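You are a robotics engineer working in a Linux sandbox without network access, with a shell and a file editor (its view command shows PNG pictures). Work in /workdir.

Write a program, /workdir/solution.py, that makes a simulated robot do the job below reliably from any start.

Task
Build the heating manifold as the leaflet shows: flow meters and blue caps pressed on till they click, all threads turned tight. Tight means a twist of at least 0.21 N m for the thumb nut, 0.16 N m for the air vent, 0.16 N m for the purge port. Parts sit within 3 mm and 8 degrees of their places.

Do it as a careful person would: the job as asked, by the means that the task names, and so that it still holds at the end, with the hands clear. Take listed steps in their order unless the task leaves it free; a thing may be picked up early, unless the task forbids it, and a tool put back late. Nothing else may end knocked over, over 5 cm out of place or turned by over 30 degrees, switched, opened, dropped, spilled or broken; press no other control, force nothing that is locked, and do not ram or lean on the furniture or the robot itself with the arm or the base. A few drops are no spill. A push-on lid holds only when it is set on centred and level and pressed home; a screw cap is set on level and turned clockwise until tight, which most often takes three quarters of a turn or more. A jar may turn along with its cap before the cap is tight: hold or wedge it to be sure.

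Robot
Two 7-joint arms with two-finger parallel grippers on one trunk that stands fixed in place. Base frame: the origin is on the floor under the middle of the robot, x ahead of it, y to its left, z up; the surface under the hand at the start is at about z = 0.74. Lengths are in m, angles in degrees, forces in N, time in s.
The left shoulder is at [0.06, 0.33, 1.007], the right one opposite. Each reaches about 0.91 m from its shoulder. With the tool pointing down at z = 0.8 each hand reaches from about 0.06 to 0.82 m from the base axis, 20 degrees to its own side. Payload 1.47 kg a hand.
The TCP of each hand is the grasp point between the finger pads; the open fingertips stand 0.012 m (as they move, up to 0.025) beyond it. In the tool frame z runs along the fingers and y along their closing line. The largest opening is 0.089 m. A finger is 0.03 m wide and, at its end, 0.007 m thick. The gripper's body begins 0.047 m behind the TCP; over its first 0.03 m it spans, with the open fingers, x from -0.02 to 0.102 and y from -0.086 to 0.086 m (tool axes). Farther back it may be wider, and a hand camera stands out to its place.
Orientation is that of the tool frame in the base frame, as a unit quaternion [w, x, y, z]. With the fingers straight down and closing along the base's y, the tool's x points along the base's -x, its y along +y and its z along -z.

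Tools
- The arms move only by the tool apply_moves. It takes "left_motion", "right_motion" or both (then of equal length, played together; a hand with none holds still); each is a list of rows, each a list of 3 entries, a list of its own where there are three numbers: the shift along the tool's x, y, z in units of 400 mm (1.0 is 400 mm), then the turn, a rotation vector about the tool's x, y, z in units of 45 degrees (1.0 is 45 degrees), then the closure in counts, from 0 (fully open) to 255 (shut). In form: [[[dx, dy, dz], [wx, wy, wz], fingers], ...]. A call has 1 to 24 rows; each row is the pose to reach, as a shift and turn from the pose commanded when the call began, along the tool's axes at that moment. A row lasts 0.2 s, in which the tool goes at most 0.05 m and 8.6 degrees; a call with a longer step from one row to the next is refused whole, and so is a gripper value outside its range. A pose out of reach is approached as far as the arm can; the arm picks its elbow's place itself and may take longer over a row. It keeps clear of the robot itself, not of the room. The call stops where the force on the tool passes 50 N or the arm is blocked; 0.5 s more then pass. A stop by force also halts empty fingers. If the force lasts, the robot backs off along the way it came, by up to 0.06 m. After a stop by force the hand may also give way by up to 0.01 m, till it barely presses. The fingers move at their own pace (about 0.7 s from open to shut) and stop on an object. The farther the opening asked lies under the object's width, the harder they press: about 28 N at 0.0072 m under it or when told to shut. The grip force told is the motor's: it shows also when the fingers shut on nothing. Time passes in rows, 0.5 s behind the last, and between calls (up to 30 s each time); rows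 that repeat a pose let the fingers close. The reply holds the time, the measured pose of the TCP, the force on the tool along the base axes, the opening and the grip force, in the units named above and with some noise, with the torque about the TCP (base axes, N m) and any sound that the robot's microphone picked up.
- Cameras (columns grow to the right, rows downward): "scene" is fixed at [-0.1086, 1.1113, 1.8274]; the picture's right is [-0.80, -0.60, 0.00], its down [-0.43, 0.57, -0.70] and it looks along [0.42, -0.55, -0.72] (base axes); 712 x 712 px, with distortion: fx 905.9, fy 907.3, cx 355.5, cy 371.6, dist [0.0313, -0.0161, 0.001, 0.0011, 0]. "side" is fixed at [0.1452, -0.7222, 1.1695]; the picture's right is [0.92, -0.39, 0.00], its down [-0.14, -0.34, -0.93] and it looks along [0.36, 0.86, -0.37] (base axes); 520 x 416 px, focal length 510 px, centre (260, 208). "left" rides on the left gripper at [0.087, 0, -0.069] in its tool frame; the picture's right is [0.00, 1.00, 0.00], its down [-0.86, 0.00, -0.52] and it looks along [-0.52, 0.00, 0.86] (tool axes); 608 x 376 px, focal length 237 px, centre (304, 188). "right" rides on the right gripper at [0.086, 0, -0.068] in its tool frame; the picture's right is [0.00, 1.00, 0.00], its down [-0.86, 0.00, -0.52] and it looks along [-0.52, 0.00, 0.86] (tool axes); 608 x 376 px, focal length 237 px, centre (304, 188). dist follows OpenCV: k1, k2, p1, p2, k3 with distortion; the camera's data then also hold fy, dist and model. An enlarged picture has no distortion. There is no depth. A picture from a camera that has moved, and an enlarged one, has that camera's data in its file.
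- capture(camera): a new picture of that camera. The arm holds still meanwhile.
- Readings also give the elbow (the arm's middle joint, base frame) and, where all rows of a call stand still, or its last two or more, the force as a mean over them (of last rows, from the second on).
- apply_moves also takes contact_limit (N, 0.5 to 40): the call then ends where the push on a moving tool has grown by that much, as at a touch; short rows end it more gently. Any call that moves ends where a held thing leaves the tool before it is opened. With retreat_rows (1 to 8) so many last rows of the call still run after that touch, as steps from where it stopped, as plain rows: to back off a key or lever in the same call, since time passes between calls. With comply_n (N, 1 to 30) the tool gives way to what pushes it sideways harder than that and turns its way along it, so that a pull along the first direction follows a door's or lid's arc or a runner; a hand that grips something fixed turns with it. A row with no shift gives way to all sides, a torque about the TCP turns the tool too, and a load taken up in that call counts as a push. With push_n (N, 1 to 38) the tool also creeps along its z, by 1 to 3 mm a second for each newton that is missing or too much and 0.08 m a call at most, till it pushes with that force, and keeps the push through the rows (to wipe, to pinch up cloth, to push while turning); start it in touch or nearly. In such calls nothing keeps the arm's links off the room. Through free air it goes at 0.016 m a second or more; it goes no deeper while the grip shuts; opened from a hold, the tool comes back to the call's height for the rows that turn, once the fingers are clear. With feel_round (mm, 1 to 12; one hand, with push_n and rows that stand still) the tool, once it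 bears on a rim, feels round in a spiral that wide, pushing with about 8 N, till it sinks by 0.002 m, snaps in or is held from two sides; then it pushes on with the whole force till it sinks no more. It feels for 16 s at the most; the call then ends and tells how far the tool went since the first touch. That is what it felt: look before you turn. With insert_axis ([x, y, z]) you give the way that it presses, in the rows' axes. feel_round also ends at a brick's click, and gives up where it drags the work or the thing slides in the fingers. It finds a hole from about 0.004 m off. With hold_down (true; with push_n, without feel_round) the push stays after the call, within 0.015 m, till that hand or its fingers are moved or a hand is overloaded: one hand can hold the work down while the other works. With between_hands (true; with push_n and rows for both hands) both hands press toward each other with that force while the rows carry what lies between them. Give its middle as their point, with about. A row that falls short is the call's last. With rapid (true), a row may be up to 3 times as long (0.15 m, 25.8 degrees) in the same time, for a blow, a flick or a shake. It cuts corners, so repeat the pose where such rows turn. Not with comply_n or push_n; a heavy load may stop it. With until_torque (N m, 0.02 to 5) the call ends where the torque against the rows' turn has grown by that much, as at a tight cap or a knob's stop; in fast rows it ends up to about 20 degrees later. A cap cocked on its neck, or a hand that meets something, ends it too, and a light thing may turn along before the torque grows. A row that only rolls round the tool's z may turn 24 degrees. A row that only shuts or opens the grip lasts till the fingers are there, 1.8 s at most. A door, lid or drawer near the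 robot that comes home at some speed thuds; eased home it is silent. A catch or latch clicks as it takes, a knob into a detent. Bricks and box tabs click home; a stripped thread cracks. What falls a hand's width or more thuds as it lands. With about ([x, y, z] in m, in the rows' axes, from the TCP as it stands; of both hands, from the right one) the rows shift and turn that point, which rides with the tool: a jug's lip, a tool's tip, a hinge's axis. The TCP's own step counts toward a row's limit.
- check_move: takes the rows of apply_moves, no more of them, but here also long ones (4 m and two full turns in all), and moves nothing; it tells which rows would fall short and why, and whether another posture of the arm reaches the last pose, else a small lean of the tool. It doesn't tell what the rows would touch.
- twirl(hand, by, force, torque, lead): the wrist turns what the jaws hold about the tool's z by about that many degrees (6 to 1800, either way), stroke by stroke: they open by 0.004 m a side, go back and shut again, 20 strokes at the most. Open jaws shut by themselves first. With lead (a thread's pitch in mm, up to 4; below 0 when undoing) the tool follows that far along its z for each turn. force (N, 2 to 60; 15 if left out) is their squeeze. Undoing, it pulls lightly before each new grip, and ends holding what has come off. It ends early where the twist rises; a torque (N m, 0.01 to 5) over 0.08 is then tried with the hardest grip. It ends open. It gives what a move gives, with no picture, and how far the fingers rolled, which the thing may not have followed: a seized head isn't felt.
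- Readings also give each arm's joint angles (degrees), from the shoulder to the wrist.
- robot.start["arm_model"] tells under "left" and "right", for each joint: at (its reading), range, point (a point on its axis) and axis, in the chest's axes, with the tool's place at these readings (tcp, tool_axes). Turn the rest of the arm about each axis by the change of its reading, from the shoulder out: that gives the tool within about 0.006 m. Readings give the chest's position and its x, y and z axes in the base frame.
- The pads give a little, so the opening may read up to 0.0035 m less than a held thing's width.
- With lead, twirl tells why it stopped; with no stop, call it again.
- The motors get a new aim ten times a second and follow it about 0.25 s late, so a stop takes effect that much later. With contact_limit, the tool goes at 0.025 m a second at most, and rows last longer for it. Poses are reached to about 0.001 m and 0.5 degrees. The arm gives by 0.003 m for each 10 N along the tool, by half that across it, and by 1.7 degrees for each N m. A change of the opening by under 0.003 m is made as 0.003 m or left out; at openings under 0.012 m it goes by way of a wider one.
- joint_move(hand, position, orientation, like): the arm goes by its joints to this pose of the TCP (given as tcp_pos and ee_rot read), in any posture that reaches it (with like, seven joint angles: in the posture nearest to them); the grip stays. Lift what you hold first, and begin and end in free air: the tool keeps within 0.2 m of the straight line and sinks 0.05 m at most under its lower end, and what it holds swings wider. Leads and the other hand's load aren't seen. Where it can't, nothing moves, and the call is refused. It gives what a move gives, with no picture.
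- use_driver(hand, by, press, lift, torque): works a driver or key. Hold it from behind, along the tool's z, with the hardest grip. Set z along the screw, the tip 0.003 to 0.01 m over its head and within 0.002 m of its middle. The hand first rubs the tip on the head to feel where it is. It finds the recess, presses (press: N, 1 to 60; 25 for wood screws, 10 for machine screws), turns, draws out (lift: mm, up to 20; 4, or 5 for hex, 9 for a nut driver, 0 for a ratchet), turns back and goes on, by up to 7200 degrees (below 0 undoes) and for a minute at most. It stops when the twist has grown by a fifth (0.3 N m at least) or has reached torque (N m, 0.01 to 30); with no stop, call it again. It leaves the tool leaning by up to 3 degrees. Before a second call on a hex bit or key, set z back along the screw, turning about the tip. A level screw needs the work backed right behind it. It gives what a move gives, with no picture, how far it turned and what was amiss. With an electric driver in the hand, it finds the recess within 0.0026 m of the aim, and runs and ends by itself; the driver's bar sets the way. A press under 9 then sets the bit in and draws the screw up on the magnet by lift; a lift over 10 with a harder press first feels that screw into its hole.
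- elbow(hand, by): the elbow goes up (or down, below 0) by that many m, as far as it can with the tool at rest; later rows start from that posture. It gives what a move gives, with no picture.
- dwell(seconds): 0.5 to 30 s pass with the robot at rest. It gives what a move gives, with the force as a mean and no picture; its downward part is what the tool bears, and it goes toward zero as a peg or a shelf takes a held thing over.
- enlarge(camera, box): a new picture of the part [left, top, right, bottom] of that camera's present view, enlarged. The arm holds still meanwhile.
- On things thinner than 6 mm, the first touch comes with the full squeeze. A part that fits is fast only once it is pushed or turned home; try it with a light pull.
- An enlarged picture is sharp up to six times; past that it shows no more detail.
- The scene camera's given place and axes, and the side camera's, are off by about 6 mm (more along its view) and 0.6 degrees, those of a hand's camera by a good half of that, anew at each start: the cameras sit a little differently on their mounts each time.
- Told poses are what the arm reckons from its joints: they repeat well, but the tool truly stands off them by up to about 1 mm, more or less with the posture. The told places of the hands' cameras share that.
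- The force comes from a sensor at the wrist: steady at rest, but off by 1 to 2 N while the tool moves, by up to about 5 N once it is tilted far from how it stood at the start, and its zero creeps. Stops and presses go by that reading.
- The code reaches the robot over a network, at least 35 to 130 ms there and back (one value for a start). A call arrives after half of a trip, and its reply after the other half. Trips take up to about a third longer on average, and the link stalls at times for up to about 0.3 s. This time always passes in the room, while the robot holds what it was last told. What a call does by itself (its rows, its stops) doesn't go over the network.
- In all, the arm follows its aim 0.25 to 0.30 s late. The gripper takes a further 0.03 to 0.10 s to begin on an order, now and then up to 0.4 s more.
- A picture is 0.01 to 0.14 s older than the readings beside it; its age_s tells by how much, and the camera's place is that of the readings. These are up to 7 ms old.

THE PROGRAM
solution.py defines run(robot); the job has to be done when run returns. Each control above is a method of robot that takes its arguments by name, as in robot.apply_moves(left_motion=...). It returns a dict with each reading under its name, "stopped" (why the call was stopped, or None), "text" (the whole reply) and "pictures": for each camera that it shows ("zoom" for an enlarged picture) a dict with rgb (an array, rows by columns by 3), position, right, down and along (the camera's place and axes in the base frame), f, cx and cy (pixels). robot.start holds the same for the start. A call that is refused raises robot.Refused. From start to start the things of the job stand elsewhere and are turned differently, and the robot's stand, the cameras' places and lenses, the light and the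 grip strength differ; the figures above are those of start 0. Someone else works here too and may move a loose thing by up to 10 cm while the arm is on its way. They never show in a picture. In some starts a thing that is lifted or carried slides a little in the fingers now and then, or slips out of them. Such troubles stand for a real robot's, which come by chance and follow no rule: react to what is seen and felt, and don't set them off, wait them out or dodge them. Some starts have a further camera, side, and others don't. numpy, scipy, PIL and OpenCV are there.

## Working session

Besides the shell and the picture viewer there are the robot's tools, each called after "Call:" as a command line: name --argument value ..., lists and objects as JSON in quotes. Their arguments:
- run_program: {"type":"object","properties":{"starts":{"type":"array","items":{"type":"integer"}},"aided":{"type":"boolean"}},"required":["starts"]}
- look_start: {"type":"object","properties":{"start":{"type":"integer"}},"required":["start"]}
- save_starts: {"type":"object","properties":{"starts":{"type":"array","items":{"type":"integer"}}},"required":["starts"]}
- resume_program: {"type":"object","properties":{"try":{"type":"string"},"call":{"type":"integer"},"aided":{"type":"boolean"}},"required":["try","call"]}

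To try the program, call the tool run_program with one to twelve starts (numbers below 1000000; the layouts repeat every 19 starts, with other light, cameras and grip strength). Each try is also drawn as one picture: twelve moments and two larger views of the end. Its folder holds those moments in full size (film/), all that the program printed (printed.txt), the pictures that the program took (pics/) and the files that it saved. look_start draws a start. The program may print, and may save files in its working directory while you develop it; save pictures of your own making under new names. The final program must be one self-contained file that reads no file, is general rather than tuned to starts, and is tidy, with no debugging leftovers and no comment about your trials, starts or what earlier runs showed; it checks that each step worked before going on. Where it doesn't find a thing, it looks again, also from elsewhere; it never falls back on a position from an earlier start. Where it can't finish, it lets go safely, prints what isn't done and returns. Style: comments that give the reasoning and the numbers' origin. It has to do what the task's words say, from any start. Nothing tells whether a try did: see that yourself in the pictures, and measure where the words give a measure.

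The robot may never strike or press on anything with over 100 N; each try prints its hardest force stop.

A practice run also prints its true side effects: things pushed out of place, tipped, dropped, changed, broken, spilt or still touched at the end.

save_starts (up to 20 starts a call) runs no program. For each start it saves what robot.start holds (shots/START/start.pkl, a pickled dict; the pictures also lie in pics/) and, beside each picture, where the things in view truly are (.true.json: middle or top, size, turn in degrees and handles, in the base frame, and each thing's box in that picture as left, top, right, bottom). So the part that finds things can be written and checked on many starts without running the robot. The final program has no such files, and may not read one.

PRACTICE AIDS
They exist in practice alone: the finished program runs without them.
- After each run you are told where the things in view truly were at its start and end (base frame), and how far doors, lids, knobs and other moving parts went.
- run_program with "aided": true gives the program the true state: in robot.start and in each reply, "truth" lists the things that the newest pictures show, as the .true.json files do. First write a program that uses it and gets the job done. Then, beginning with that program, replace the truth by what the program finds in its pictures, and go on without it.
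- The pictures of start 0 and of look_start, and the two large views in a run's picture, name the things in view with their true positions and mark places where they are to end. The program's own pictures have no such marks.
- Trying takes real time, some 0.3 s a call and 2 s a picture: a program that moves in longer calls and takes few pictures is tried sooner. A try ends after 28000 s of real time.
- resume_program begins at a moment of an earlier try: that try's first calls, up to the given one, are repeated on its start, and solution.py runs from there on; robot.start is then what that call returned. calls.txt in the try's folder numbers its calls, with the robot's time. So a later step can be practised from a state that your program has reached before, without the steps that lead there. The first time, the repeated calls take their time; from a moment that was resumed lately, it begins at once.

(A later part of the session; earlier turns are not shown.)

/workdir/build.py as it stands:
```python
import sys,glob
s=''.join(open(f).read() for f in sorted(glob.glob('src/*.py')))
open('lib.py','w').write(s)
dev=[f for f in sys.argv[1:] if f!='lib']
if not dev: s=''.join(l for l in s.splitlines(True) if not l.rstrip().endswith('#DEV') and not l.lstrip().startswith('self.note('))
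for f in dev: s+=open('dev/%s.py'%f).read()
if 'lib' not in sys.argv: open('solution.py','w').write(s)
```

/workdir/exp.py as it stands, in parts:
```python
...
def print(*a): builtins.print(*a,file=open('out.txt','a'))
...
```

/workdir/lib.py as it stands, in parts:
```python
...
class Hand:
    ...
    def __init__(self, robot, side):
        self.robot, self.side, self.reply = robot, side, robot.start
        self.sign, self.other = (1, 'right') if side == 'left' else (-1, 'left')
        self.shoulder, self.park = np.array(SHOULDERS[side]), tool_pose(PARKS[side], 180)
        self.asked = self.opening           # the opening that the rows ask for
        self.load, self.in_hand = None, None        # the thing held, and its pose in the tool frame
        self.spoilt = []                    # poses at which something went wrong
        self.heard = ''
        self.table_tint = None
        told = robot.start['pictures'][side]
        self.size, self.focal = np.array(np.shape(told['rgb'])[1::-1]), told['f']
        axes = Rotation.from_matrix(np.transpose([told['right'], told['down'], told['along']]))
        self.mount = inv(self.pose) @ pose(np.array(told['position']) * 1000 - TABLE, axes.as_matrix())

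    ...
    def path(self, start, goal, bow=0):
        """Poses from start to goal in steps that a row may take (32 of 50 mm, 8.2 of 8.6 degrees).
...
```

Call:
run_program --starts '[112,113,114,115,116,117,118,119,120,121,122,123]'

```text
start 112: the program ran to its end; ended at 2060 s after 898 calls; force stops 0; side effects: none; picture: runs/049_start112/film.png
truly, at the start (base frame, m): back plate middle [0.422, 0.219, 0.777], turned -91.0 degrees; supply bar middle [0.401, 0.472, 0.764], turned 0.0 degrees; return bar middle [0.38, -0.007, 0.764], turned -3.0 degrees; clamp strap middle [0.26, 0.357, 0.745], turned -8.0 degrees; clamp strap middle [0.261, 0.188, 0.745], turned 170.0 degrees; lock ring middle [0.354, 0.727, 0.746], turned 114.0 degrees; valve insert middle [0.284, -0.182, 0.754], turned -103.0 degrees; lock ring middle [0.224, 0.638, 0.746], turned -143.0 degrees; valve insert middle [0.238, -0.156, 0.754], turned 88.0 degrees; lock ring middle [0.587, 0.634, 0.746], turned -170.0 degrees; valve insert middle [0.425, -0.157, 0.754], turned -41.0 degrees; thumb nut middle [0.623, 0.513, 0.747], turned -24.0 degrees; thumb nut middle [0.601, 0.427, 0.747], turned 37.0 degrees; flow meter middle [0.294, 0.647, 0.749], turned -164.0 degrees; valve cap middle [0.364, -0.282, 0.756], turned 10.0 degrees; flow meter middle [0.59, 0.281, 0.749], turned 42.0 degrees
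truly, at the end (base frame, m): back plate middle [0.421, 0.22, 0.777], turned -91.0 degrees; supply bar middle [0.373, 0.229, 0.778], turned -91.0 degrees; return bar middle [0.472, 0.227, 0.778], turned -91.0 degrees; clamp strap middle [0.42, 0.097, 0.793], turned 90.0 degrees; clamp strap middle [0.424, 0.342, 0.793], turned -91.0 degrees; lock ring middle [0.38, 0.2, 0.816], turned -21.0 degrees; valve insert middle [0.464, 0.248, 0.804], turned -67.0 degrees; lock ring middle [0.38, 0.3, 0.816], turned 156.0 degrees; valve insert middle [0.463, 0.198, 0.804], turned 98.0 degrees; lock ring middle [0.38, 0.25, 0.816], turned 117.0 degrees; valve insert middle [0.465, 0.299, 0.804], turned 13.0 degrees; thumb nut middle [0.423, 0.342, 0.805], turned -69.0 degrees; thumb nut middle [0.42, 0.098, 0.805], turned -105.0 degrees; flow meter middle [0.381, 0.3, 0.819], turned 91.0 degrees; valve cap middle [0.464, 0.199, 0.809], turned 55.0 degrees; flow meter middle [0.38, 0.2, 0.819], turned 59.0 degrees
Looking again: the clamp strap could not be reached.
The manifold is built.

start 113: the program ran to its end; ended at 2522 s after 1219 calls; force stops 0; side effects: none; picture: runs/049_start113/film.png
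truly, at the start (base frame, m): back plate middle [0.551, 0.254, 0.777], turned -89.0 degrees; supply bar middle [0.529, 0.489, 0.764], turned -2.0 degrees; return bar middle [0.607, 0.002, 0.764], turned -1.0 degrees; clamp strap middle [0.427, 0.334, 0.745], turned 10.0 degrees; clamp strap middle [0.428, 0.172, 0.745], turned 9.0 degrees; lock ring middle [0.726, 0.608, 0.746], turned 66.0 degrees; valve insert middle [0.381, 0.145, 0.754], turned 104.0 degrees; lock ring middle [0.815, 0.597, 0.746], turned -65.0 degrees; valve insert middle [0.393, 0.067, 0.754], turned -123.0 degrees; lock ring middle [0.679, 0.773, 0.746], turned -127.0 degrees; valve insert middle [0.617, -0.144, 0.754], turned 38.0 degrees; thumb nut middle [0.74, 0.279, 0.747], turned 48.0 degrees; thumb nut middle [0.674, 0.259, 0.747], turned 57.0 degrees; flow meter middle [0.483, 0.771, 0.749], turned -54.0 degrees; valve cap middle [0.712, -0.094, 0.756], turned -26.0 degrees; flow meter middle [0.562, 0.636, 0.749], turned -161.0 degrees
truly, at the end (base frame, m): back plate middle [0.55, 0.254, 0.777], turned -89.0 degrees; supply bar middle [0.5, 0.263, 0.778], turned -89.0 degrees; return bar middle [0.6, 0.264, 0.778], turned -89.0 degrees; clamp strap middle [0.553, 0.132, 0.793], turned 91.0 degrees; clamp strap middle [0.548, 0.376, 0.793], turned 91.0 degrees; lock ring middle [0.506, 0.334, 0.816], turned 39.0 degrees; valve insert middle [0.591, 0.335, 0.804], turned 123.0 degrees; lock ring middle [0.508, 0.234, 0.816], turned -93.0 degrees; valve insert middle [0.593, 0.235, 0.804], turned -52.0 degrees; lock ring middle [0.507, 0.284, 0.816], turned 173.0 degrees; valve insert middle [0.592, 0.285, 0.804], turned 94.0 degrees; thumb nut middle [0.552, 0.132, 0.805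], turned 50.0 degrees; thumb nut middle [0.548, 0.376, 0.805], turned 32.0 degrees; flow meter middle [0.507, 0.284, 0.819], turned 46.0 degrees; valve cap middle [0.592, 0.285, 0.809], turned 78.0 degrees; flow meter middle [0.509, 0.234, 0.819], turned 90.0 degrees
Looking again: the valve insert slipped out of the left hand.
Looking again: the valve insert slipped out of the right hand.
Looking again: the valve cap is not where it was.
Looking again: the air vent slipped out of the left hand.
The manifold is built.

start 114: the program ran to its end; ended at 2159 s after 954 calls; force stops 0; side effects: none; picture: runs/049_start114/film.png
truly, at the start (base frame, m): back plate middle [0.452, 0.273, 0.777], turned -90.0 degrees; supply bar middle [0.451, 0.473, 0.764], turned 0.0 degrees; return bar middle [0.49, 0.0, 0.764], turned -1.0 degrees; clamp strap middle [0.322, 0.348, 0.745], turned -7.0 degrees; clamp strap middle [0.312, 0.21, 0.745], turned -9.0 degrees; lock ring middle [0.297, 0.681, 0.746], turned 53.0 degrees; valve insert middle [0.298, -0.233, 0.754], turned 32.0 degrees; lock ring middle [0.33, 0.738, 0.746], turned 57.0 degrees; valve insert middle [0.317, 0.072, 0.754], turned 54.0 degrees; lock ring middle [0.491, 0.655, 0.746], turned -175.0 degrees; valve insert middle [0.421, 0.087, 0.754], turned 44.0 degrees; thumb nut middle [0.607, 0.14, 0.747], turned 133.0 degrees; thumb nut middle [0.673, -0.105, 0.747], turned 84.0 degrees; flow meter middle [0.672, 0.62, 0.749], turned 134.0 degrees; valve cap middle [0.464, -0.289, 0.756], turned 177.0 degrees; flow meter middle [0.369, 0.663, 0.749], turned -164.0 degrees
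truly, at the end (base frame, m): back plate middle [0.452, 0.273, 0.777], turned -90.0 degrees; supply bar middle [0.402, 0.283, 0.778], turned -90.0 degrees; return bar middle [0.502, 0.281, 0.778], turned -90.0 degrees; clamp strap middle [0.452, 0.151, 0.793], turned -91.0 degrees; clamp strap middle [0.453, 0.395, 0.793], turned 90.0 degrees; lock ring middle [0.411, 0.354, 0.816], turned -8.0 degrees; valve insert middle [0.494, 0.252, 0.804], turned 61.0 degrees; lock ring middle [0.41, 0.254, 0.816], turned -49.0 degrees; valve insert middle [0.496, 0.352, 0.804], turned 98.0 degrees; lock ring middle [0.411, 0.304, 0.816], turned 110.0 degrees; valve insert middle [0.495, 0.302, 0.804], turned 66.0 degrees; thumb nut middle [0.453, 0.395, 0.805], turned 134.0 degrees; thumb nut middle [0.451, 0.151, 0.805], turned 87.0 degrees; flow meter middle [0.411, 0.354, 0.819], turned 59.0 degrees; valve cap middle [0.495, 0.252, 0.809], turned -159.0 degrees; flow meter middle [0.41, 0.304, 0.819], turned 30.0 degrees
The manifold is built.

start 115: the program ran to its end; ended at 2050 s after 950 calls; force stops 0; side effects: none; picture: runs/049_start115/film.png
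truly, at the start (base frame, m): back plate middle [0.404, 0.171, 0.777], turned -94.0 degrees; supply bar middle [0.456, 0.398, 0.764], turned 0.0 degrees; return bar middle [0.398, -0.053, 0.764], turned 4.0 degrees; clamp strap middle [0.245, 0.327, 0.745], turned 167.0 degrees; clamp strap middle [0.254, 0.145, 0.745], turned -14.0 degrees; lock ring middle [0.632, 0.629, 0.746], turned -114.0 degrees; valve insert middle [0.506, -0.222, 0.754], turned 6.0 degrees; lock ring middle [0.232, 0.464, 0.746], turned -172.0 degrees; valve insert middle [0.595, 0.101, 0.754], turned -151.0 degrees; lock ring middle [0.399, 0.595, 0.746], turned -47.0 degrees; valve insert middle [0.262, -0.206, 0.754], turned 130.0 degrees; thumb nut middle [0.567, 0.182, 0.747], turned 62.0 degrees; thumb nut middle [0.565, 0.294, 0.747], turned -155.0 degrees; flow meter middle [0.646, 0.488, 0.749], turned -140.0 degrees; valve cap middle [0.58, -0.139, 0.756], turned -165.0 degrees; flow meter middle [0.285, 0.634, 0.749], turned -85.0 degrees
truly, at the end (base frame, m): back plate middle [0.404, 0.171, 0.777], turned -94.0 degrees; supply bar middle [0.355, 0.183, 0.778], turned -94.0 degrees; return bar middle [0.454, 0.175, 0.778], turned -94.0 degrees; clamp strap middle [0.394, 0.048, 0.793], turned 86.0 degrees; clamp strap middle [0.413, 0.292, 0.793], turned 85.0 degrees; lock ring middle [0.368, 0.253, 0.816], turned -164.0 degrees; valve insert middle [0.448, 0.196, 0.804], turned 44.0 degrees; lock ring middle [0.36, 0.153, 0.816], turned 93.0 degrees; valve insert middle [0.452, 0.247, 0.804], turned -121.0 degrees; lock ring middle [0.363, 0.204, 0.816], turned -170.0 degrees; valve insert middle [0.444, 0.147, 0.804], turned 138.0 degrees; thumb nut middle [0.413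, 0.292, 0.805], turned 15.0 degrees; thumb nut middle [0.395, 0.049, 0.805], turned 141.0 degrees; flow meter middle [0.364, 0.203, 0.819], turned -4.0 degrees; valve cap middle [0.444, 0.147, 0.809], turned -154.0 degrees; flow meter middle [0.368, 0.253, 0.819], turned -20.0 degrees
Looking again: the clamp strap could not be reached.
Looking again: the clamp strap could not be reached.
Looking again: the thumb nut slipped out of the left hand.
The manifold is built.

start 116: the program ran to its end; ended at 1917 s after 866 calls; force stops 0; side effects: none; picture: runs/049_start116/film.png
truly, at the start (base frame, m): back plate middle [0.48, 0.091, 0.777], turned -90.0 degrees; supply bar middle [0.451, 0.323, 0.764], turned 0.0 degrees; return bar middle [0.441, -0.145, 0.764], turned -8.0 degrees; clamp strap middle [0.337, 0.205, 0.745], turned 146.0 degrees; clamp strap middle [0.317, 0.066, 0.745], turned 162.0 degrees; lock ring middle [0.423, 0.544, 0.746], turned -87.0 degrees; valve insert middle [0.676, -0.275, 0.754], turned 101.0 degrees; lock ring middle [0.438, 0.622, 0.746], turned 123.0 degrees; valve insert middle [0.295, -0.029, 0.754], turned -171.0 degrees; lock ring middle [0.374, 0.508, 0.746], turned 117.0 degrees; valve insert middle [0.385, -0.373, 0.754], turned -40.0 degrees; thumb nut middle [0.602, 0.121, 0.747], turned -162.0 degrees; thumb nut middle [0.646, -0.193, 0.747], turned 150.0 degrees; flow meter middle [0.464, 0.482, 0.749], turned -28.0 degrees; valve cap middle [0.287, -0.36, 0.756], turned -71.0 degrees; flow meter middle [0.592, 0.393, 0.749], turned -1.0 degrees
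truly, at the end (base frame, m): back plate middle [0.479, 0.091, 0.777], turned -90.0 degrees; supply bar middle [0.43, 0.1, 0.778], turned -90.0 degrees; return bar middle [0.529, 0.1, 0.778], turned -90.0 degrees; clamp strap middle [0.479, -0.031, 0.793], turned 90.0 degrees; clamp strap middle [0.479, 0.213, 0.793], turned -90.0 degrees; lock ring middle [0.438, 0.071, 0.816], turned -163.0 degrees; valve insert middle [0.521, 0.12, 0.804], turned 147.0 degrees; lock ring middle [0.437, 0.121, 0.816], turned 35.0 degrees; valve insert middle [0.521, 0.171, 0.804], turned -119.0 degrees; lock ring middle [0.437, 0.171, 0.816], turned 57.0 degrees; valve insert middle [0.521, 0.07, 0.804], turned 28.0 degrees; thumb nut middle [0.479, 0.213, 0.805], turned 170.0 degrees; thumb nut middle [0.48, -0.031, 0.805], turned 152.0 degrees; flow meter middle [0.437, 0.071, 0.819], turned 60.0 degrees; valve cap middle [0.521, 0.071, 0.809], turned 5.0 degrees; flow meter middle [0.437, 0.171, 0.819], turned -120.0 degrees
The manifold is built.

start 117: the program ran to its end; ended at 1861 s after 844 calls; force stops 0; side effects: none; picture: runs/049_start117/film.png
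truly, at the start (base frame, m): back plate middle [0.415, 0.145, 0.777], turned -90.0 degrees; supply bar middle [0.442, 0.365, 0.764], turned 1.0 degrees; return bar middle [0.401, -0.082, 0.764], turned 0.0 degrees; clamp strap middle [0.592, 0.23, 0.745], turned -158.0 degrees; clamp strap middle [0.272, 0.012, 0.745], turned -130.0 degrees; lock ring middle [0.379, 0.579, 0.746], turned -151.0 degrees; valve insert middle [0.29, -0.365, 0.754], turned -82.0 degrees; lock ring middle [0.287, 0.297, 0.746], turned -123.0 degrees; valve insert middle [0.539, 0.037, 0.754], turned 165.0 degrees; lock ring middle [0.228, 0.393, 0.746], turned 173.0 degrees; valve insert middle [0.585, -0.161, 0.754], turned -10.0 degrees; thumb nut middle [0.585, 0.525, 0.747], turned 88.0 degrees; thumb nut middle [0.599, -0.021, 0.747], turned -33.0 degrees; flow meter middle [0.24, 0.159, 0.749], turned -73.0 degrees; valve cap middle [0.565, -0.264, 0.756], turned 135.0 degrees; flow meter middle [0.323, 0.659, 0.749], turned -132.0 degrees
truly, at the end (base frame, m): back plate middle [0.414, 0.145, 0.777], turned -90.0 degrees; supply bar middle [0.365, 0.154, 0.778], turned -90.0 degrees; return bar middle [0.464, 0.153, 0.778], turned -90.0 degrees; clamp strap middle [0.413, 0.022, 0.793], turned -90.0 degrees; clamp strap middle [0.414, 0.267, 0.793], turned -90.0 degrees; lock ring middle [0.374, 0.225, 0.816], turned 150.0 degrees; valve insert middle [0.456, 0.124, 0.804], turned 2.0 degrees; lock ring middle [0.373, 0.175, 0.816], turned -167.0 degrees; valve insert middle [0.457, 0.224, 0.804], turned 177.0 degrees; lock ring middle [0.373, 0.125, 0.816], turned 113.0 degrees; valve insert middle [0.457, 0.174, 0.804], turned 22.0 degrees; thumb nut middle [0.415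, 0.267, 0.805], turned 31.0 degrees; thumb nut middle [0.414, 0.023, 0.805], turned -57.0 degrees; flow meter middle [0.373, 0.225, 0.819], turned 74.0 degrees; valve cap middle [0.457, 0.174, 0.809], turned -165.0 degrees; flow meter middle [0.373, 0.175, 0.819], turned -30.0 degrees
The manifold is built.

start 118: the program ran to its end; ended at 1933 s after 904 calls; force stops 0; side effects: none; picture: runs/049_start118/film.png
truly, at the start (base frame, m): back plate middle [0.515, 0.195, 0.777], turned -90.0 degrees; supply bar middle [0.483, 0.408, 0.764], turned -4.0 degrees; return bar middle [0.549, -0.035, 0.764], turned -2.0 degrees; clamp strap middle [0.361, 0.287, 0.745], turned 35.0 degrees; clamp strap middle [0.395, 0.079, 0.745], turned 5.0 degrees; lock ring middle [0.548, 0.623, 0.746], turned 109.0 degrees; valve insert middle [0.358, -0.073, 0.754], turned -151.0 degrees; lock ring middle [0.419, 0.588, 0.746], turned 59.0 degrees; valve insert middle [0.473, -0.213, 0.754], turned 68.0 degrees; lock ring middle [0.57, 0.712, 0.746], turned -33.0 degrees; valve insert middle [0.694, 0.153, 0.754], turned 53.0 degrees; thumb nut middle [0.646, 0.521, 0.747], turned 9.0 degrees; thumb nut middle [0.657, 0.206, 0.747], turned -76.0 degrees; flow meter middle [0.321, 0.54, 0.749], turned 123.0 degrees; valve cap middle [0.669, -0.11, 0.756], turned -41.0 degrees; flow meter middle [0.577, 0.477, 0.749], turned -6.0 degrees
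truly, at the end (base frame, m): back plate middle [0.514, 0.195, 0.777], turned -90.0 degrees; supply bar middle [0.465, 0.203, 0.778], turned -90.0 degrees; return bar middle [0.565, 0.205, 0.778], turned -90.0 degrees; clamp strap middle [0.513, 0.317, 0.793], turned 90.0 degrees; clamp strap middle [0.514, 0.073, 0.793], turned 90.0 degrees; lock ring middle [0.472, 0.274, 0.816], turned 67.0 degrees; valve insert middle [0.556, 0.276, 0.804], turned -100.0 degrees; lock ring middle [0.473, 0.174, 0.816], turned -75.0 degrees; valve insert middle [0.557, 0.176, 0.804], turned 114.0 degrees; lock ring middle [0.472, 0.224, 0.816], turned -109.0 degrees; valve insert middle [0.557, 0.226, 0.804], turned 45.0 degrees; thumb nut middle [0.514, 0.317, 0.805], turned -32.0 degrees; thumb nut middle [0.515, 0.073, 0.805], turned -118.0 degrees; flow meter middle [0.472, 0.224, 0.819], turned -105.0 degrees; valve cap middle [0.557, 0.276, 0.809], turned -28.0 degrees; flow meter middle [0.472, 0.174, 0.819], turned -106.0 degrees
The manifold is built.

start 119: the program ran to its end; ended at 2243 s after 1069 calls; force stops 0; side effects: none; picture: runs/049_start119/film.png
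truly, at the start (base frame, m): back plate middle [0.474, 0.242, 0.777], turned -91.0 degrees; supply bar middle [0.512, 0.488, 0.764], turned 179.0 degrees; return bar middle [0.428, 0.009, 0.764], turned 5.0 degrees; clamp strap middle [0.324, 0.306, 0.745], turned -41.0 degrees; clamp strap middle [0.335, 0.135, 0.745], turned -33.0 degrees; lock ring middle [0.443, 0.426, 0.746], turned -4.0 degrees; valve insert middle [0.401, -0.184, 0.754], turned 12.0 degrees; lock ring middle [0.373, 0.747, 0.746], turned -24.0 degrees; valve insert middle [0.617, 0.158, 0.754], turned -98.0 degrees; lock ring middle [0.553, 0.679, 0.746], turned 173.0 degrees; valve insert middle [0.358, -0.254, 0.754], turned -174.0 degrees; thumb nut middle [0.622, 0.363, 0.747], turned 5.0 degrees; thumb nut middle [0.648, 0.201, 0.747], turned 174.0 degrees; flow meter middle [0.532, 0.782, 0.749], turned -173.0 degrees; valve cap middle [0.624, -0.03, 0.756], turned -168.0 degrees; flow meter middle [0.387, 0.669, 0.749], turned 29.0 degrees
truly, at the end (base frame, m): back plate middle [0.474, 0.241, 0.777], turned -91.0 degrees; supply bar middle [0.424, 0.251, 0.778], turned -91.0 degrees; return bar middle [0.524, 0.25, 0.778], turned -91.0 degrees; clamp strap middle [0.477, 0.363, 0.793], turned -91.0 degrees; clamp strap middle [0.472, 0.119, 0.793], turned -91.0 degrees; lock ring middle [0.432, 0.221, 0.816], turned -126.0 degrees; valve insert middle [0.517, 0.271, 0.804], turned -5.0 degrees; lock ring middle [0.433, 0.271, 0.816], turned -130.0 degrees; valve insert middle [0.518, 0.321, 0.804], turned -81.0 degrees; lock ring middle [0.433, 0.321, 0.816], turned 143.0 degrees; valve insert middle [0.516, 0.221, 0.804], turned 176.0 degrees; thumb nut middle [0.472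, 0.119, 0.805], turned -111.0 degrees; thumb nut middle [0.476, 0.363, 0.805], turned 131.0 degrees; flow meter middle [0.432, 0.272, 0.819], turned 23.0 degrees; valve cap middle [0.518, 0.321, 0.809], turned -168.0 degrees; flow meter middle [0.432, 0.222, 0.819], turned 58.0 degrees
Looking again: the clamp strap slipped out of the left hand.
Looking again: the valve cap is not where it was.
Looking again: the right hand did not get where it was sent (out of reach).
The manifold is built.

start 120: the program ran to its end; ended at 2505 s after 1074 calls; force stops 0; side effects: none; picture: runs/049_start120/film.png
truly, at the start (base frame, m): back plate middle [0.445, 0.197, 0.777], turned -96.0 degrees; supply bar middle [0.444, 0.422, 0.764], turned 0.0 degrees; return bar middle [0.465, -0.032, 0.764], turned 1.0 degrees; clamp strap middle [0.305, 0.285, 0.745], turned -17.0 degrees; clamp strap middle [0.3, 0.122, 0.745], turned -2.0 degrees; lock ring middle [0.506, 0.756, 0.746], turned -64.0 degrees; valve insert middle [0.39, -0.089, 0.754], turned -101.0 degrees; lock ring middle [0.691, 0.63, 0.746], turned 28.0 degrees; valve insert middle [0.629, -0.233, 0.754], turned 137.0 degrees; lock ring middle [0.587, 0.3, 0.746], turned -157.0 degrees; valve insert middle [0.286, 0.031, 0.754], turned 50.0 degrees; thumb nut middle [0.635, 0.035, 0.747], turned -153.0 degrees; thumb nut middle [0.61, 0.233, 0.747], turned 132.0 degrees; flow meter middle [0.291, 0.519, 0.749], turned 82.0 degrees; valve cap middle [0.38, -0.214, 0.756], turned 112.0 degrees; flow meter middle [0.628, 0.608, 0.749], turned -47.0 degrees
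truly, at the end (base frame, m): back plate middle [0.444, 0.198, 0.777], turned -96.0 degrees; supply bar middle [0.396, 0.212, 0.778], turned -96.0 degrees; return bar middle [0.495, 0.2, 0.778], turned -96.0 degrees; clamp strap middle [0.432, 0.076, 0.793], turned -96.0 degrees; clamp strap middle [0.457, 0.318, 0.793], turned 84.0 degrees; lock ring middle [0.412, 0.281, 0.816], turned -116.0 degrees; valve insert middle [0.489, 0.222, 0.804], turned -74.0 degrees; lock ring middle [0.401, 0.182, 0.816], turned -53.0 degrees; valve insert middle [0.484, 0.172, 0.804], turned -150.0 degrees; lock ring middle [0.406, 0.231, 0.816], turned 153.0 degrees; valve insert middle [0.495, 0.272, 0.804], turned 95.0 degrees; thumb nut middle [0.457, 0.319, 0.805], turned -155.0 degrees; thumb nut middle [0.432, 0.076, 0.805], turned 75.0 degrees; flow meter middle [0.401, 0.182, 0.819], turned 53.0 degrees; valve cap middle [0.495, 0.272, 0.809], turned 129.0 degrees; flow meter middle [0.411, 0.281, 0.819], turned 159.0 degrees
Looking again: the flow meter slipped out of the right hand.
Looking again: the flow meter is not where it was.
Looking again: the valve insert slipped out of the right hand.
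Looking again: the purge port slipped out of the right hand.
The manifold is built.

start 121: the program ran to its end; ended at 3084 s after 1480 calls; force stops 0; side effects: none; picture: runs/049_start121/film.png
truly, at the start (base frame, m): back plate middle [0.414, 0.234, 0.777], turned -94.0 degrees; supply bar middle [0.401, 0.473, 0.764], turned 0.0 degrees; return bar middle [0.426, 0.002, 0.764], turned -1.0 degrees; clamp strap middle [0.251, 0.351, 0.745], turned -170.0 degrees; clamp strap middle [0.228, 0.188, 0.745], turned -179.0 degrees; lock ring middle [0.276, 0.666, 0.746], turned 150.0 degrees; valve insert middle [0.376, -0.162, 0.754], turned -113.0 degrees; lock ring middle [0.67, 0.481, 0.746], turned 179.0 degrees; valve insert middle [0.281, 0.136, 0.754], turned 137.0 degrees; lock ring middle [0.551, 0.558, 0.746], turned 47.0 degrees; valve insert middle [0.574, 0.154, 0.754], turned 37.0 degrees; thumb nut middle [0.551, 0.243, 0.747], turned 167.0 degrees; thumb nut middle [0.579, 0.327, 0.747], turned -43.0 degrees; flow meter middle [0.337, 0.42, 0.749], turned 146.0 degrees; valve cap middle [0.38, -0.258, 0.756], turned -84.0 degrees; flow meter middle [0.474, 0.674, 0.749], turned 130.0 degrees
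truly, at the end (base frame, m): back plate middle [0.414, 0.234, 0.777], turned -94.0 degrees; supply bar middle [0.364, 0.247, 0.778], turned -94.0 degrees; return bar middle [0.465, 0.24, 0.778], turned -94.0 degrees; clamp strap middle [0.405, 0.112, 0.793], turned -94.0 degrees; clamp strap middle [0.423, 0.357, 0.793], turned -94.0 degrees; lock ring middle [0.376, 0.317, 0.816], turned 87.0 degrees; valve insert middle [0.462, 0.311, 0.804], turned -61.0 degrees; lock ring middle [0.37, 0.218, 0.816], turned 39.0 degrees; valve insert middle [0.458, 0.261, 0.804], turned -150.0 degrees; lock ring middle [0.374, 0.267, 0.816], turned -34.0 degrees; valve insert middle [0.455, 0.211, 0.804], turned -4.0 degrees; thumb nut middle [0.422, 0.356, 0.805], turned 166.0 degrees; thumb nut middle [0.405, 0.112, 0.805], turned -78.0 degrees; flow meter middle [0.374, 0.267, 0.819], turned 56.0 degrees; valve cap middle [0.458, 0.261, 0.809], turned -47.0 degrees; flow meter middle [0.377, 0.317, 0.819], turned -5.0 degrees
Looking again: the purge port is not where it was.
Looking again: the purge port is not where it was.
Looking again: there is no way to get at the purge port.
Looking again: the purge port could not be reached.
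Looking again: there is no way to get at the purge port.
Looking again: there is no way to get at the purge port.
Looking again: the purge port is not where it was.
Looking again: the purge port is not where it was.
Looking again: the purge port is not where it was.
Looking again: the purge port does not come free.
Looking again: no purge port is in sight.
Looking again: the purge port is not between the fingers, which shut to 0 mm.
Looking again: no purge port is in sight.
Looking again: no purge port is in sight.
Looking again: the purge port is not where it was.
Looking again: no purge port is in sight.
Not fitted: purge port, air vent

start 122: the program ran to its end; ended at 2048 s after 887 calls; force stops 0; side effects: none; picture: runs/049_start122/film.png
truly, at the start (base frame, m): back plate middle [0.392, 0.223, 0.777], turned -90.0 degrees; supply bar middle [0.509, 0.506, 0.764], turned 179.0 degrees; return bar middle [0.377, -0.017, 0.764], turned 1.0 degrees; clamp strap middle [0.251, 0.356, 0.745], turned -18.0 degrees; clamp strap middle [0.277, 0.155, 0.745], turned -4.0 degrees; lock ring middle [0.552, 0.602, 0.746], turned 68.0 degrees; valve insert middle [0.273, 0.056, 0.754], turned 102.0 degrees; lock ring middle [0.255, 0.637, 0.746], turned -16.0 degrees; valve insert middle [0.606, 0.024, 0.754], turned -113.0 degrees; lock ring middle [0.319, 0.644, 0.746], turned 179.0 degrees; valve insert middle [0.462, -0.198, 0.754], turned 118.0 degrees; thumb nut middle [0.624, 0.248, 0.747], turned 179.0 degrees; thumb nut middle [0.591, 0.185, 0.747], turned -152.0 degrees; flow meter middle [0.324, 0.427, 0.749], turned 118.0 degrees; valve cap middle [0.669, -0.083, 0.756], turned 58.0 degrees; flow meter middle [0.529,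 0.279, 0.749], turned -148.0 degrees
truly, at the end (base frame, m): back plate middle [0.391, 0.222, 0.777], turned -90.0 degrees; supply bar middle [0.342, 0.233, 0.778], turned -90.0 degrees; return bar middle [0.441, 0.231, 0.778], turned -91.0 degrees; clamp strap middle [0.393, 0.344, 0.793], turned -90.0 degrees; clamp strap middle [0.389, 0.1, 0.793], turned 89.0 degrees; lock ring middle [0.35, 0.303, 0.816], turned 38.0 degrees; valve insert middle [0.433, 0.253, 0.804], turned 86.0 degrees; lock ring middle [0.349, 0.203, 0.816], turned -152.0 degrees; valve insert middle [0.433, 0.303, 0.804], turned -81.0 degrees; lock ring middle [0.349, 0.253, 0.816], turned 60.0 degrees; valve insert middle [0.433, 0.202, 0.804], turned 159.0 degrees; thumb nut middle [0.39, 0.1, 0.805], turned 178.0 degrees; thumb nut middle [0.392, 0.344, 0.805], turned -150.0 degrees; flow meter middle [0.349, 0.204, 0.819], turned 44.0 degrees; valve cap middle [0.434, 0.302, 0.809], turned 54.0 degrees; flow meter middle [0.349, 0.254, 0.819], turned 45.0 degrees
Looking again: the clamp strap is not where it was.
The manifold is built.

start 123: the program ran to its end; ended at 2294 s after 1116 calls; force stops 0; side effects: none; picture: runs/049_start123/film.png
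truly, at the start (base frame, m): back plate middle [0.539, 0.272, 0.777], turned -89.0 degrees; supply bar middle [0.551, 0.473, 0.764], turned 0.0 degrees; return bar middle [0.597, -0.011, 0.764], turned -4.0 degrees; clamp strap middle [0.394, 0.337, 0.745], turned 19.0 degrees; clamp strap middle [0.423, 0.173, 0.745], turned 2.0 degrees; lock ring middle [0.658, 0.773, 0.746], turned 150.0 degrees; valve insert middle [0.467, 0.074, 0.754], turned 126.0 degrees; lock ring middle [0.749, 0.552, 0.746], turned 129.0 degrees; valve insert middle [0.787, -0.026, 0.754], turned 135.0 degrees; lock ring middle [0.649, 0.376, 0.746], turned 56.0 degrees; valve insert middle [0.398, 0.064, 0.754], turned 171.0 degrees; thumb nut middle [0.715, 0.268, 0.747], turned 23.0 degrees; thumb nut middle [0.748, 0.165, 0.747], turned -59.0 degrees; flow meter middle [0.47, 0.674, 0.749], turned 174.0 degrees; valve cap middle [0.505, -0.257, 0.756], turned -89.0 degrees; flow meter middle [0.403, 0.63, 0.749], turned 2.0 degrees
truly, at the end (base frame, m): back plate middle [0.539, 0.272, 0.777], turned -89.0 degrees; supply bar middle [0.49, 0.279, 0.778], turned -90.0 degrees; return bar middle [0.589, 0.281, 0.778], turned -89.0 degrees; clamp strap middle [0.538, 0.394, 0.793], turned 91.0 degrees; clamp strap middle [0.54, 0.149, 0.793], turned 91.0 degrees; lock ring middle [0.498, 0.25, 0.816], turned 78.0 degrees; valve insert middle [0.58, 0.352, 0.804], turned 144.0 degrees; lock ring middle [0.497, 0.301, 0.816], turned 57.0 degrees; valve insert middle [0.581, 0.251, 0.804], turned 83.0 degrees; lock ring middle [0.497, 0.351, 0.816], turned 58.0 degrees; valve insert middle [0.581, 0.301, 0.804], turned 155.0 degrees; thumb nut middle [0.538, 0.394, 0.805], turned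 12.0 degrees; thumb nut middle [0.54, 0.15, 0.805], turned -72.0 degrees; flow meter middle [0.497, 0.301, 0.819], turned 16.0 degrees; valve cap middle [0.582, 0.252, 0.809], turned -107.0 degrees; flow meter middle [0.497, 0.251, 0.819], turned 103.0 degrees
Looking again: the purge port does not go in.
The manifold is built.
```

```bash
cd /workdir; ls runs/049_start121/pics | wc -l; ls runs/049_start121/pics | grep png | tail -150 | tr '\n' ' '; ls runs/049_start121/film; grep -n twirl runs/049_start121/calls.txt
```

```text
608
1468_zoom.png 1472_zoom.png 1475_zoom.png 1478_zoom.png 1482_zoom.png 1486_zoom.png 1490_zoom.png 1494_zoom.png 1499_zoom.png 1503_zoom.png 1511_zoom.png 1514_zoom.png 1518_zoom.png 1524_zoom.png 1529_zoom.png 1532_zoom.png 153_zoom.png 1542_zoom.png 157_zoom.png 162_zoom.png 168_zoom.png 182_zoom.png 185_zoom.png 191_zoom.png 194_zoom.png 216_zoom.png 220_zoom.png 225_zoom.png 230_zoom.png 251_zoom.png 255_zoom.png 260_zoom.png 266_zoom.png 279_zoom.png 283_zoom.png 288_zoom.png 292_zoom.png 311_zoom.png 315_zoom.png 320_zoom.png 326_zoom.png 328_zoom.png 340_zoom.png 344_zoom.png 350_zoom.png 354_zoom.png 370_zoom.png 374_zoom.png 379_zoom.png 384_zoom.png 395_zoom.png 404_zoom.png 409_zoom.png 414_zoom.png 427_zoom.png 435_zoom.png 440_zoom.png 444_zoom.png 463_zoom.png 467_zoom.png 472_zoom.png 476_zoom.png 488_zoom.png 491_zoom.png 496_zoom.png 500_zoom.png 513_zoom.png 517_zoom.png 522_zoom.png 526_zoom.png 539_zoom.png 543_zoom.png 548_zoom.png 552_zoom.png 573_zoom.png 577_zoom.png 582_zoom.png 585_zoom.png 605_zoom.png 608_zoom.png 613_zoom.png 617_zoom.png 640_zoom.png 643_zoom.png 648_zoom.png 653_zoom.png 671_zoom.png 677_zoom.png 682_zoom.png 686_zoom.png 709_zoom.png 712_zoom.png 717_zoom.png 721_zoom.png 751_zoom.png 756_zoom.png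 761_zoom.png 766_zoom.png 779_zoom.png 783_zoom.png 788_zoom.png 791_zoom.png 803_zoom.png 810_zoom.png 817_zoom.png 820_zoom.png 823_zoom.png 826_zoom.png 830_zoom.png 833_zoom.png 836_zoom.png 839_zoom.png 843_zoom.png 847_zoom.png 851_zoom.png 861_zoom.png 864_zoom.png 867_zoom.png 870_zoom.png 875_zoom.png 878_zoom.png 881_zoom.png 884_zoom.png 888_zoom.png 892_zoom.png 895_zoom.png 900_zoom.png 906_zoom.png 909_zoom.png 912_zoom.png 915_zoom.png 920_zoom.png 923_zoom.png 926_zoom.png 929_zoom.png 933_zoom.png 937_zoom.png 941_zoom.png 953_zoom.png 956_zoom.png 960_zoom.png 963_zoom.png 968_zoom.png 972_zoom.png 975_zoom.png 979_zoom.png 984_zoom.png 987_zoom.png 990_zoom.png 994_zoom.png 00_0s.png
01_51s.png
02_114s.png
03_187s.png
04_398s.png
05_740s.png
06_1024s.png
07_1326s.png
08_1643s.png
09_2022s.png
10_2503s.png
11_3084s.png
176:176 334.1 s twirl
178:178 398.2 s twirl
180:180 436.7 s twirl
207:207 533.5 s twirl
209:209 596.0 s twirl
211:211 633.1 s twirl
746:746 1558.7 s twirl
```

View /workdir/runs/049_start121/film.png

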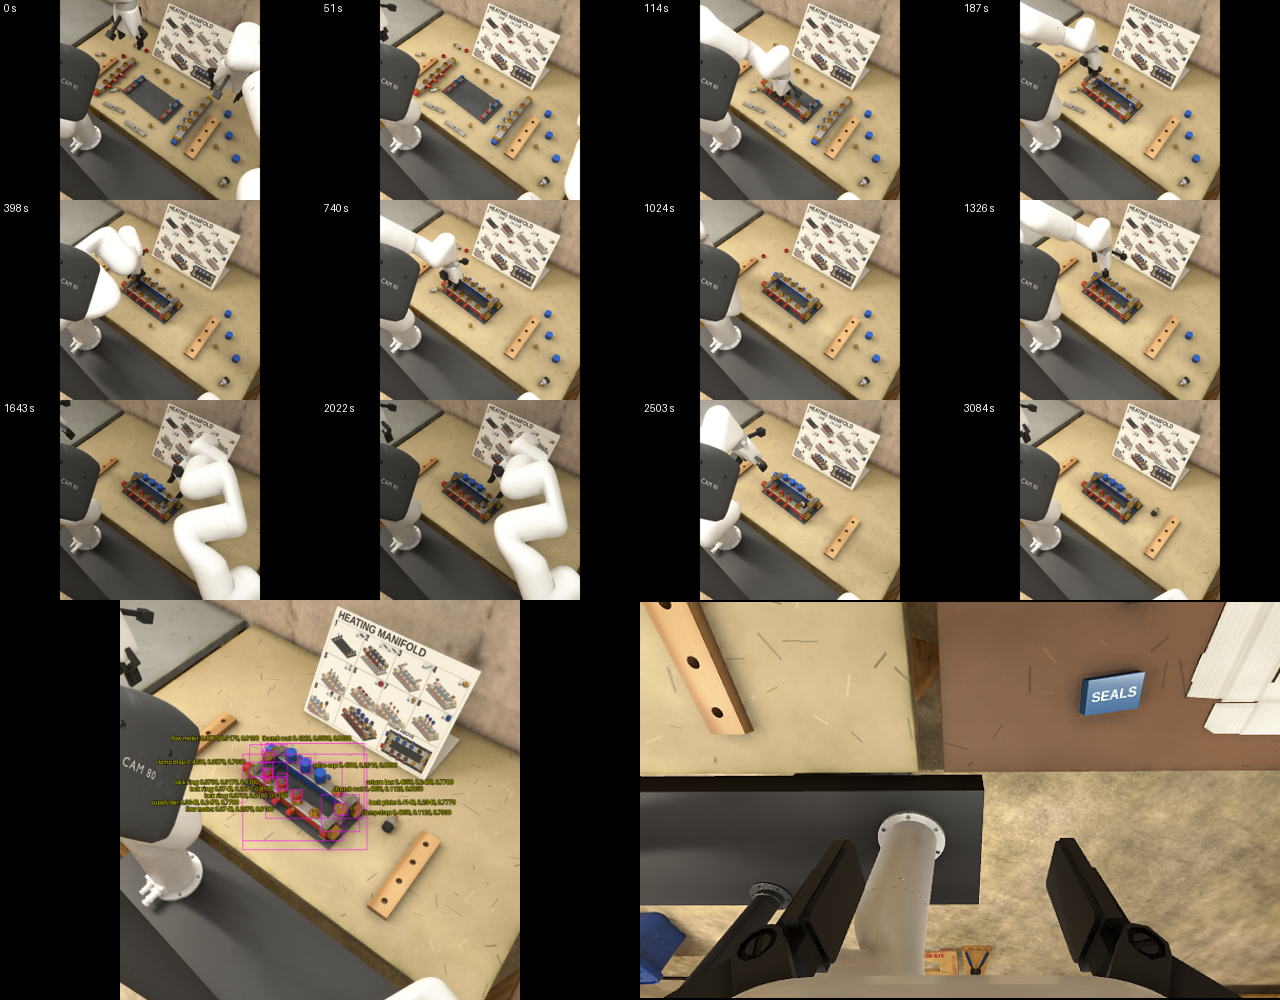

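```bash
cd /workdir; cat > pv.py <<'EOF'
# pv.py RUN from to [cols width] -> v/a.png of the program's own pictures (numbered by call)
import sys,glob,cv2,numpy as np,os,json
run,a,b=sys.argv[1],int(sys.argv[2]),int(sys.argv[3]); c=int(sys.argv[4]) if len(sys.argv)>4 else 4; w=int(sys.argv[5]) if len(sys.argv)>5 else 456
calls=[int(l.split()[0]) for l in open('runs/%s/calls.txt'%run) if l.split()[-1]=='enlarge']
fs=sorted(glob.glob('runs/%s/pics/*_zoom.png'%run),key=lambda f:int(os.path.basename(f).split('_')[0]))
ims=[]
for n,f in zip(calls,fs):
    J=json.load(open(f[:-3]+'json'))
    if a<=n<=b and (J['position'][2]<1.08 or len(sys.argv)>6):
        im=cv2.resize(cv2.imread(f),(w,w*376//608),interpolation=cv2.INTER_AREA); cv2.putText(im,'%d %s'%(n,os.path.basename(f)[:-9]),(4,14),0,.5,(255,0,255),2); ims.append(im)
ims+=[ims[0]*0]*(-len(ims)%c); print(len(calls),len(fs),len(ims))
cv2.imwrite('v/a.png',np.vstack([np.hstack(ims[i:i+c]) for i in range(0,len(ims),c)]))
EOF
python3 pv.py 049_start121 690 900; sed -n 720,760p runs/049_start121/calls.txt | awk '{printf "%s:%s:%s ",$1,$2,$4}'
```

```text
300 300 20
720:1502.5:apply_moves 721:1503.7:apply_moves 722:1505.0:apply_moves 723:1506.0:apply_moves 724:1507.2:apply_moves 725:1508.5:apply_moves 726:1508.6:enlarge 727:1513.6:apply_moves 728:1515.1:apply_moves 729:1516.3:apply_moves 730:1516.4:enlarge 731:1517.6:apply_moves 732:1519.9:apply_moves 733:1521.1:apply_moves 734:1523.2:apply_moves 735:1523.3:enlarge 736:1528.2:apply_moves 737:1529.5:apply_moves 738:1529.6:enlarge 739:1531.0:apply_moves 740:1532.1:dwell 741:1533.3:apply_moves 742:1534.5:apply_moves 743:1535.8:apply_moves 744:1537.0:apply_moves 745:1538.3:apply_moves 746:1558.7:twirl 747:1560.1:apply_moves 748:1561.4:apply_moves 749:1561.5:enlarge 750:1566.5:apply_moves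 751:1569.0:apply_moves 752:1570.4:elbow 753:1575.1:apply_moves 754:1576.0:apply_moves 755:1577.2:apply_moves 756:1577.3:enlarge 757:1578.7:apply_moves 758:1579.8:apply_moves 759:1580.8:apply_moves 760:1584.8:apply_moves 
```

View /workdir/v/a.png

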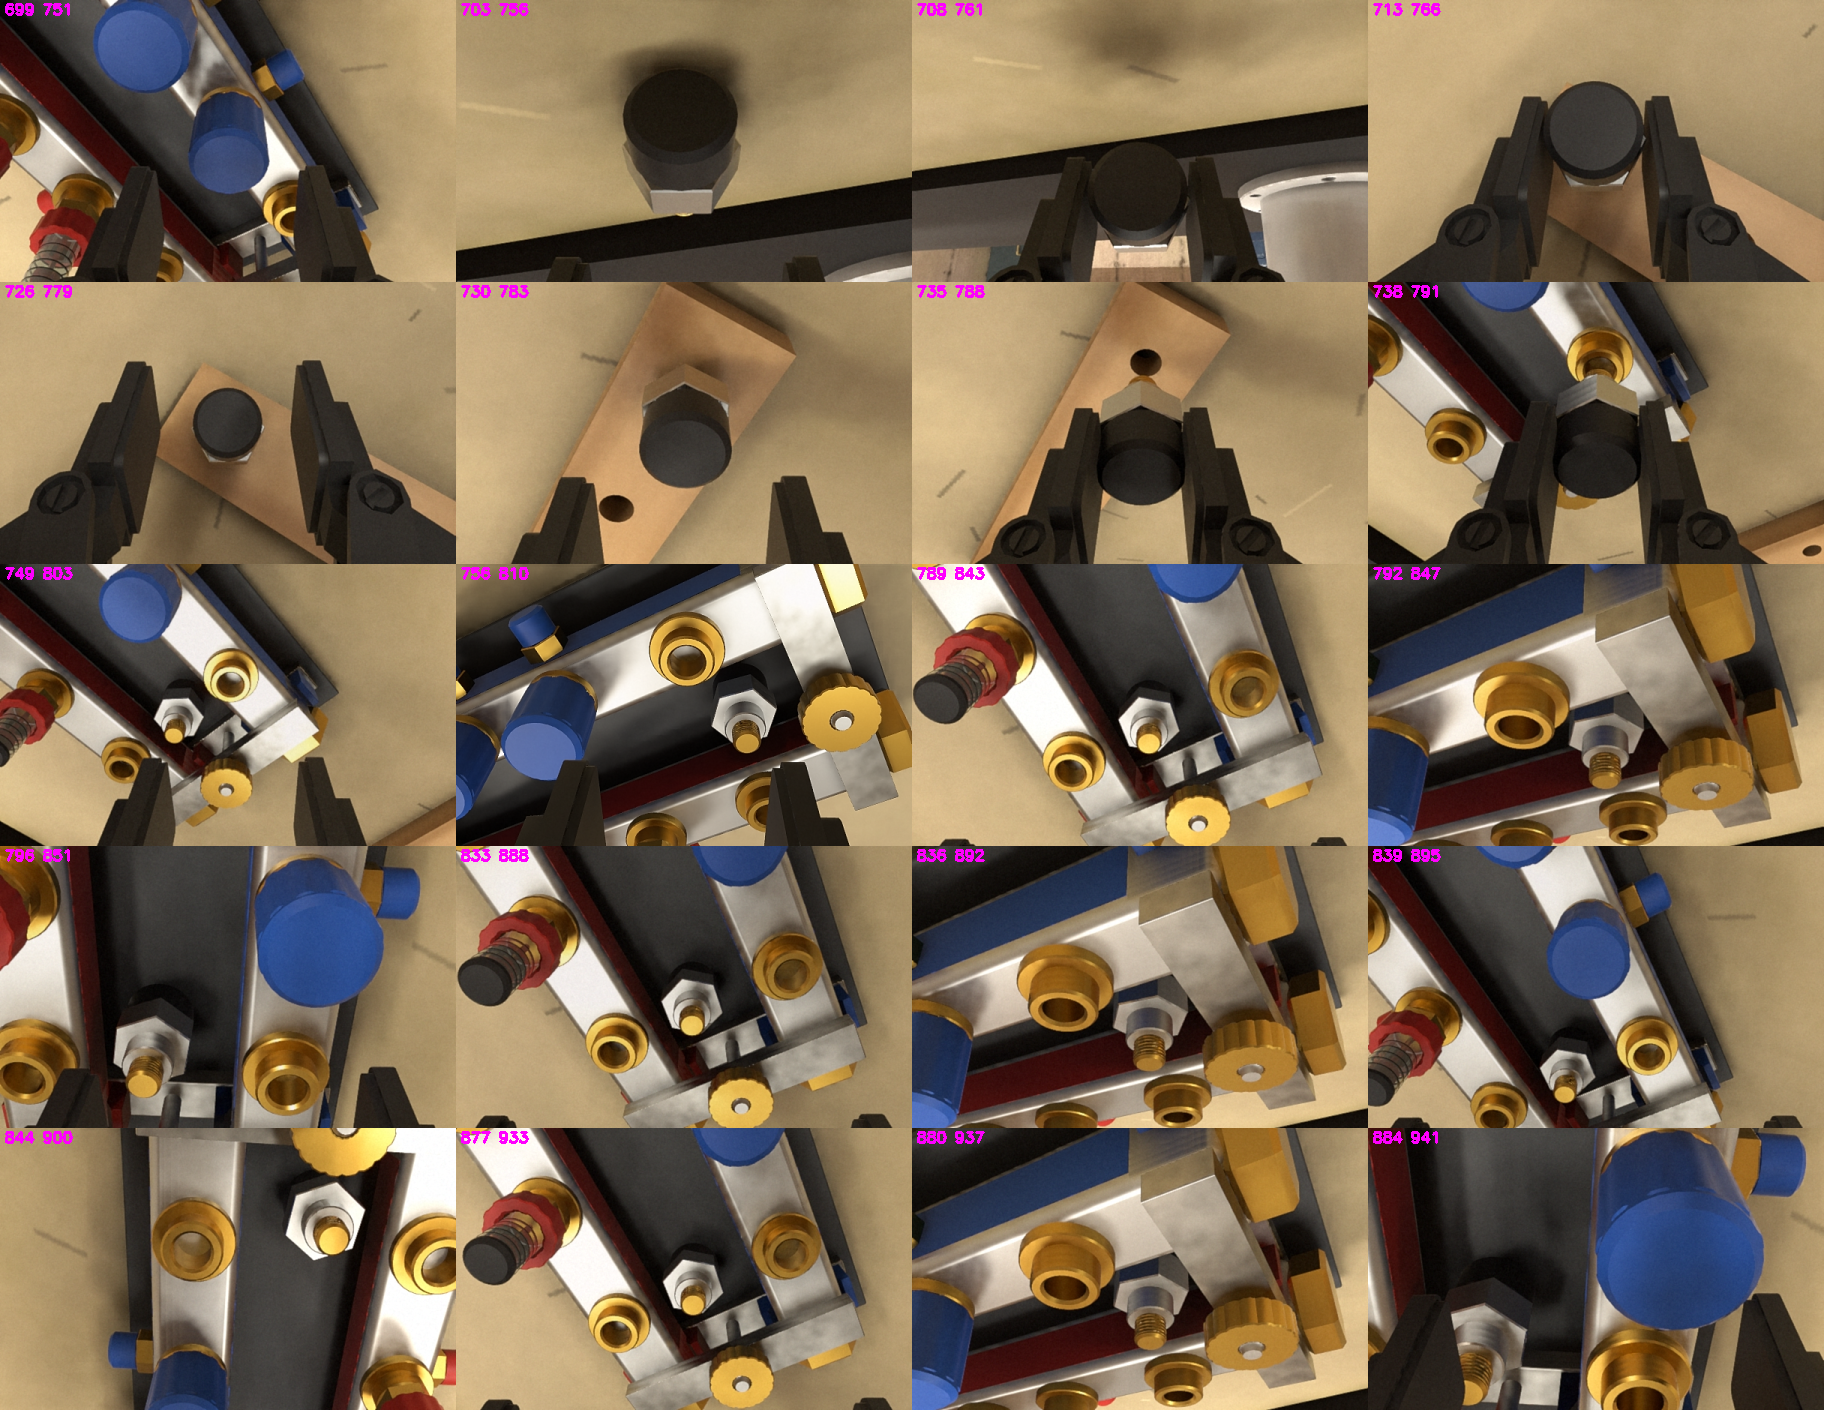

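```bash
cd /workdir; cat runs/049_start121/pics/000_scene.json; ls runs/049_start121/pics/000*; cat > solution.py <<'EOF'
import numpy as np, json
def run(robot):
    print(robot.start['text'][:1500])
    def look():
        r=robot.enlarge(camera='right',box=[202,150,406,276])
        for cam in ('scene','side'):
            try: c=robot.capture(camera=cam)['pictures'][cam]
            except robot.Refused: continue
            d=np.array([.451,.153,.815])-c['position']; u=c['f']*d@c['right']/(d@c['along'])+c['cx']; v=c['f']*d@c['down']/(d@c['along'])+c['cy']
            robot.enlarge(camera=cam,box=[int(u-40),int(v-40),int(u+40),int(v+40)])
    look()
    r=robot.dwell(seconds=.5); print(r['right_mean force'],r['right_torque'],r['right_tcp_pos'])
    r=robot.twirl(hand='right',by=900,force=15,torque=0.248,lead=1.0); print(r['text'][:1800])
    look()
EOF
```

```text
{"position": [-0.1071, -0.2144, 1.6932], "right": [0.6038, -0.7972, 0.0], "down": [-0.6622, -0.5016, -0.5566], "along": [0.4437, 0.3361, -0.8308], "f": 790.9, "cx": 355.5, "cy": 371.6, "fy": 792.0, "dist": [0.0313, -0.0161, 0.001, 0.0011, 0], "model": "radial", "age_s": 0.014}runs/049_start121/pics/000_left.json
runs/049_start121/pics/000_left.png
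runs/049_start121/pics/000_right.json
runs/049_start121/pics/000_right.png
runs/049_start121/pics/000_scene.json
runs/049_start121/pics/000_scene.png
runs/049_start121/pics/000_side.json
runs/049_start121/pics/000_side.png
```

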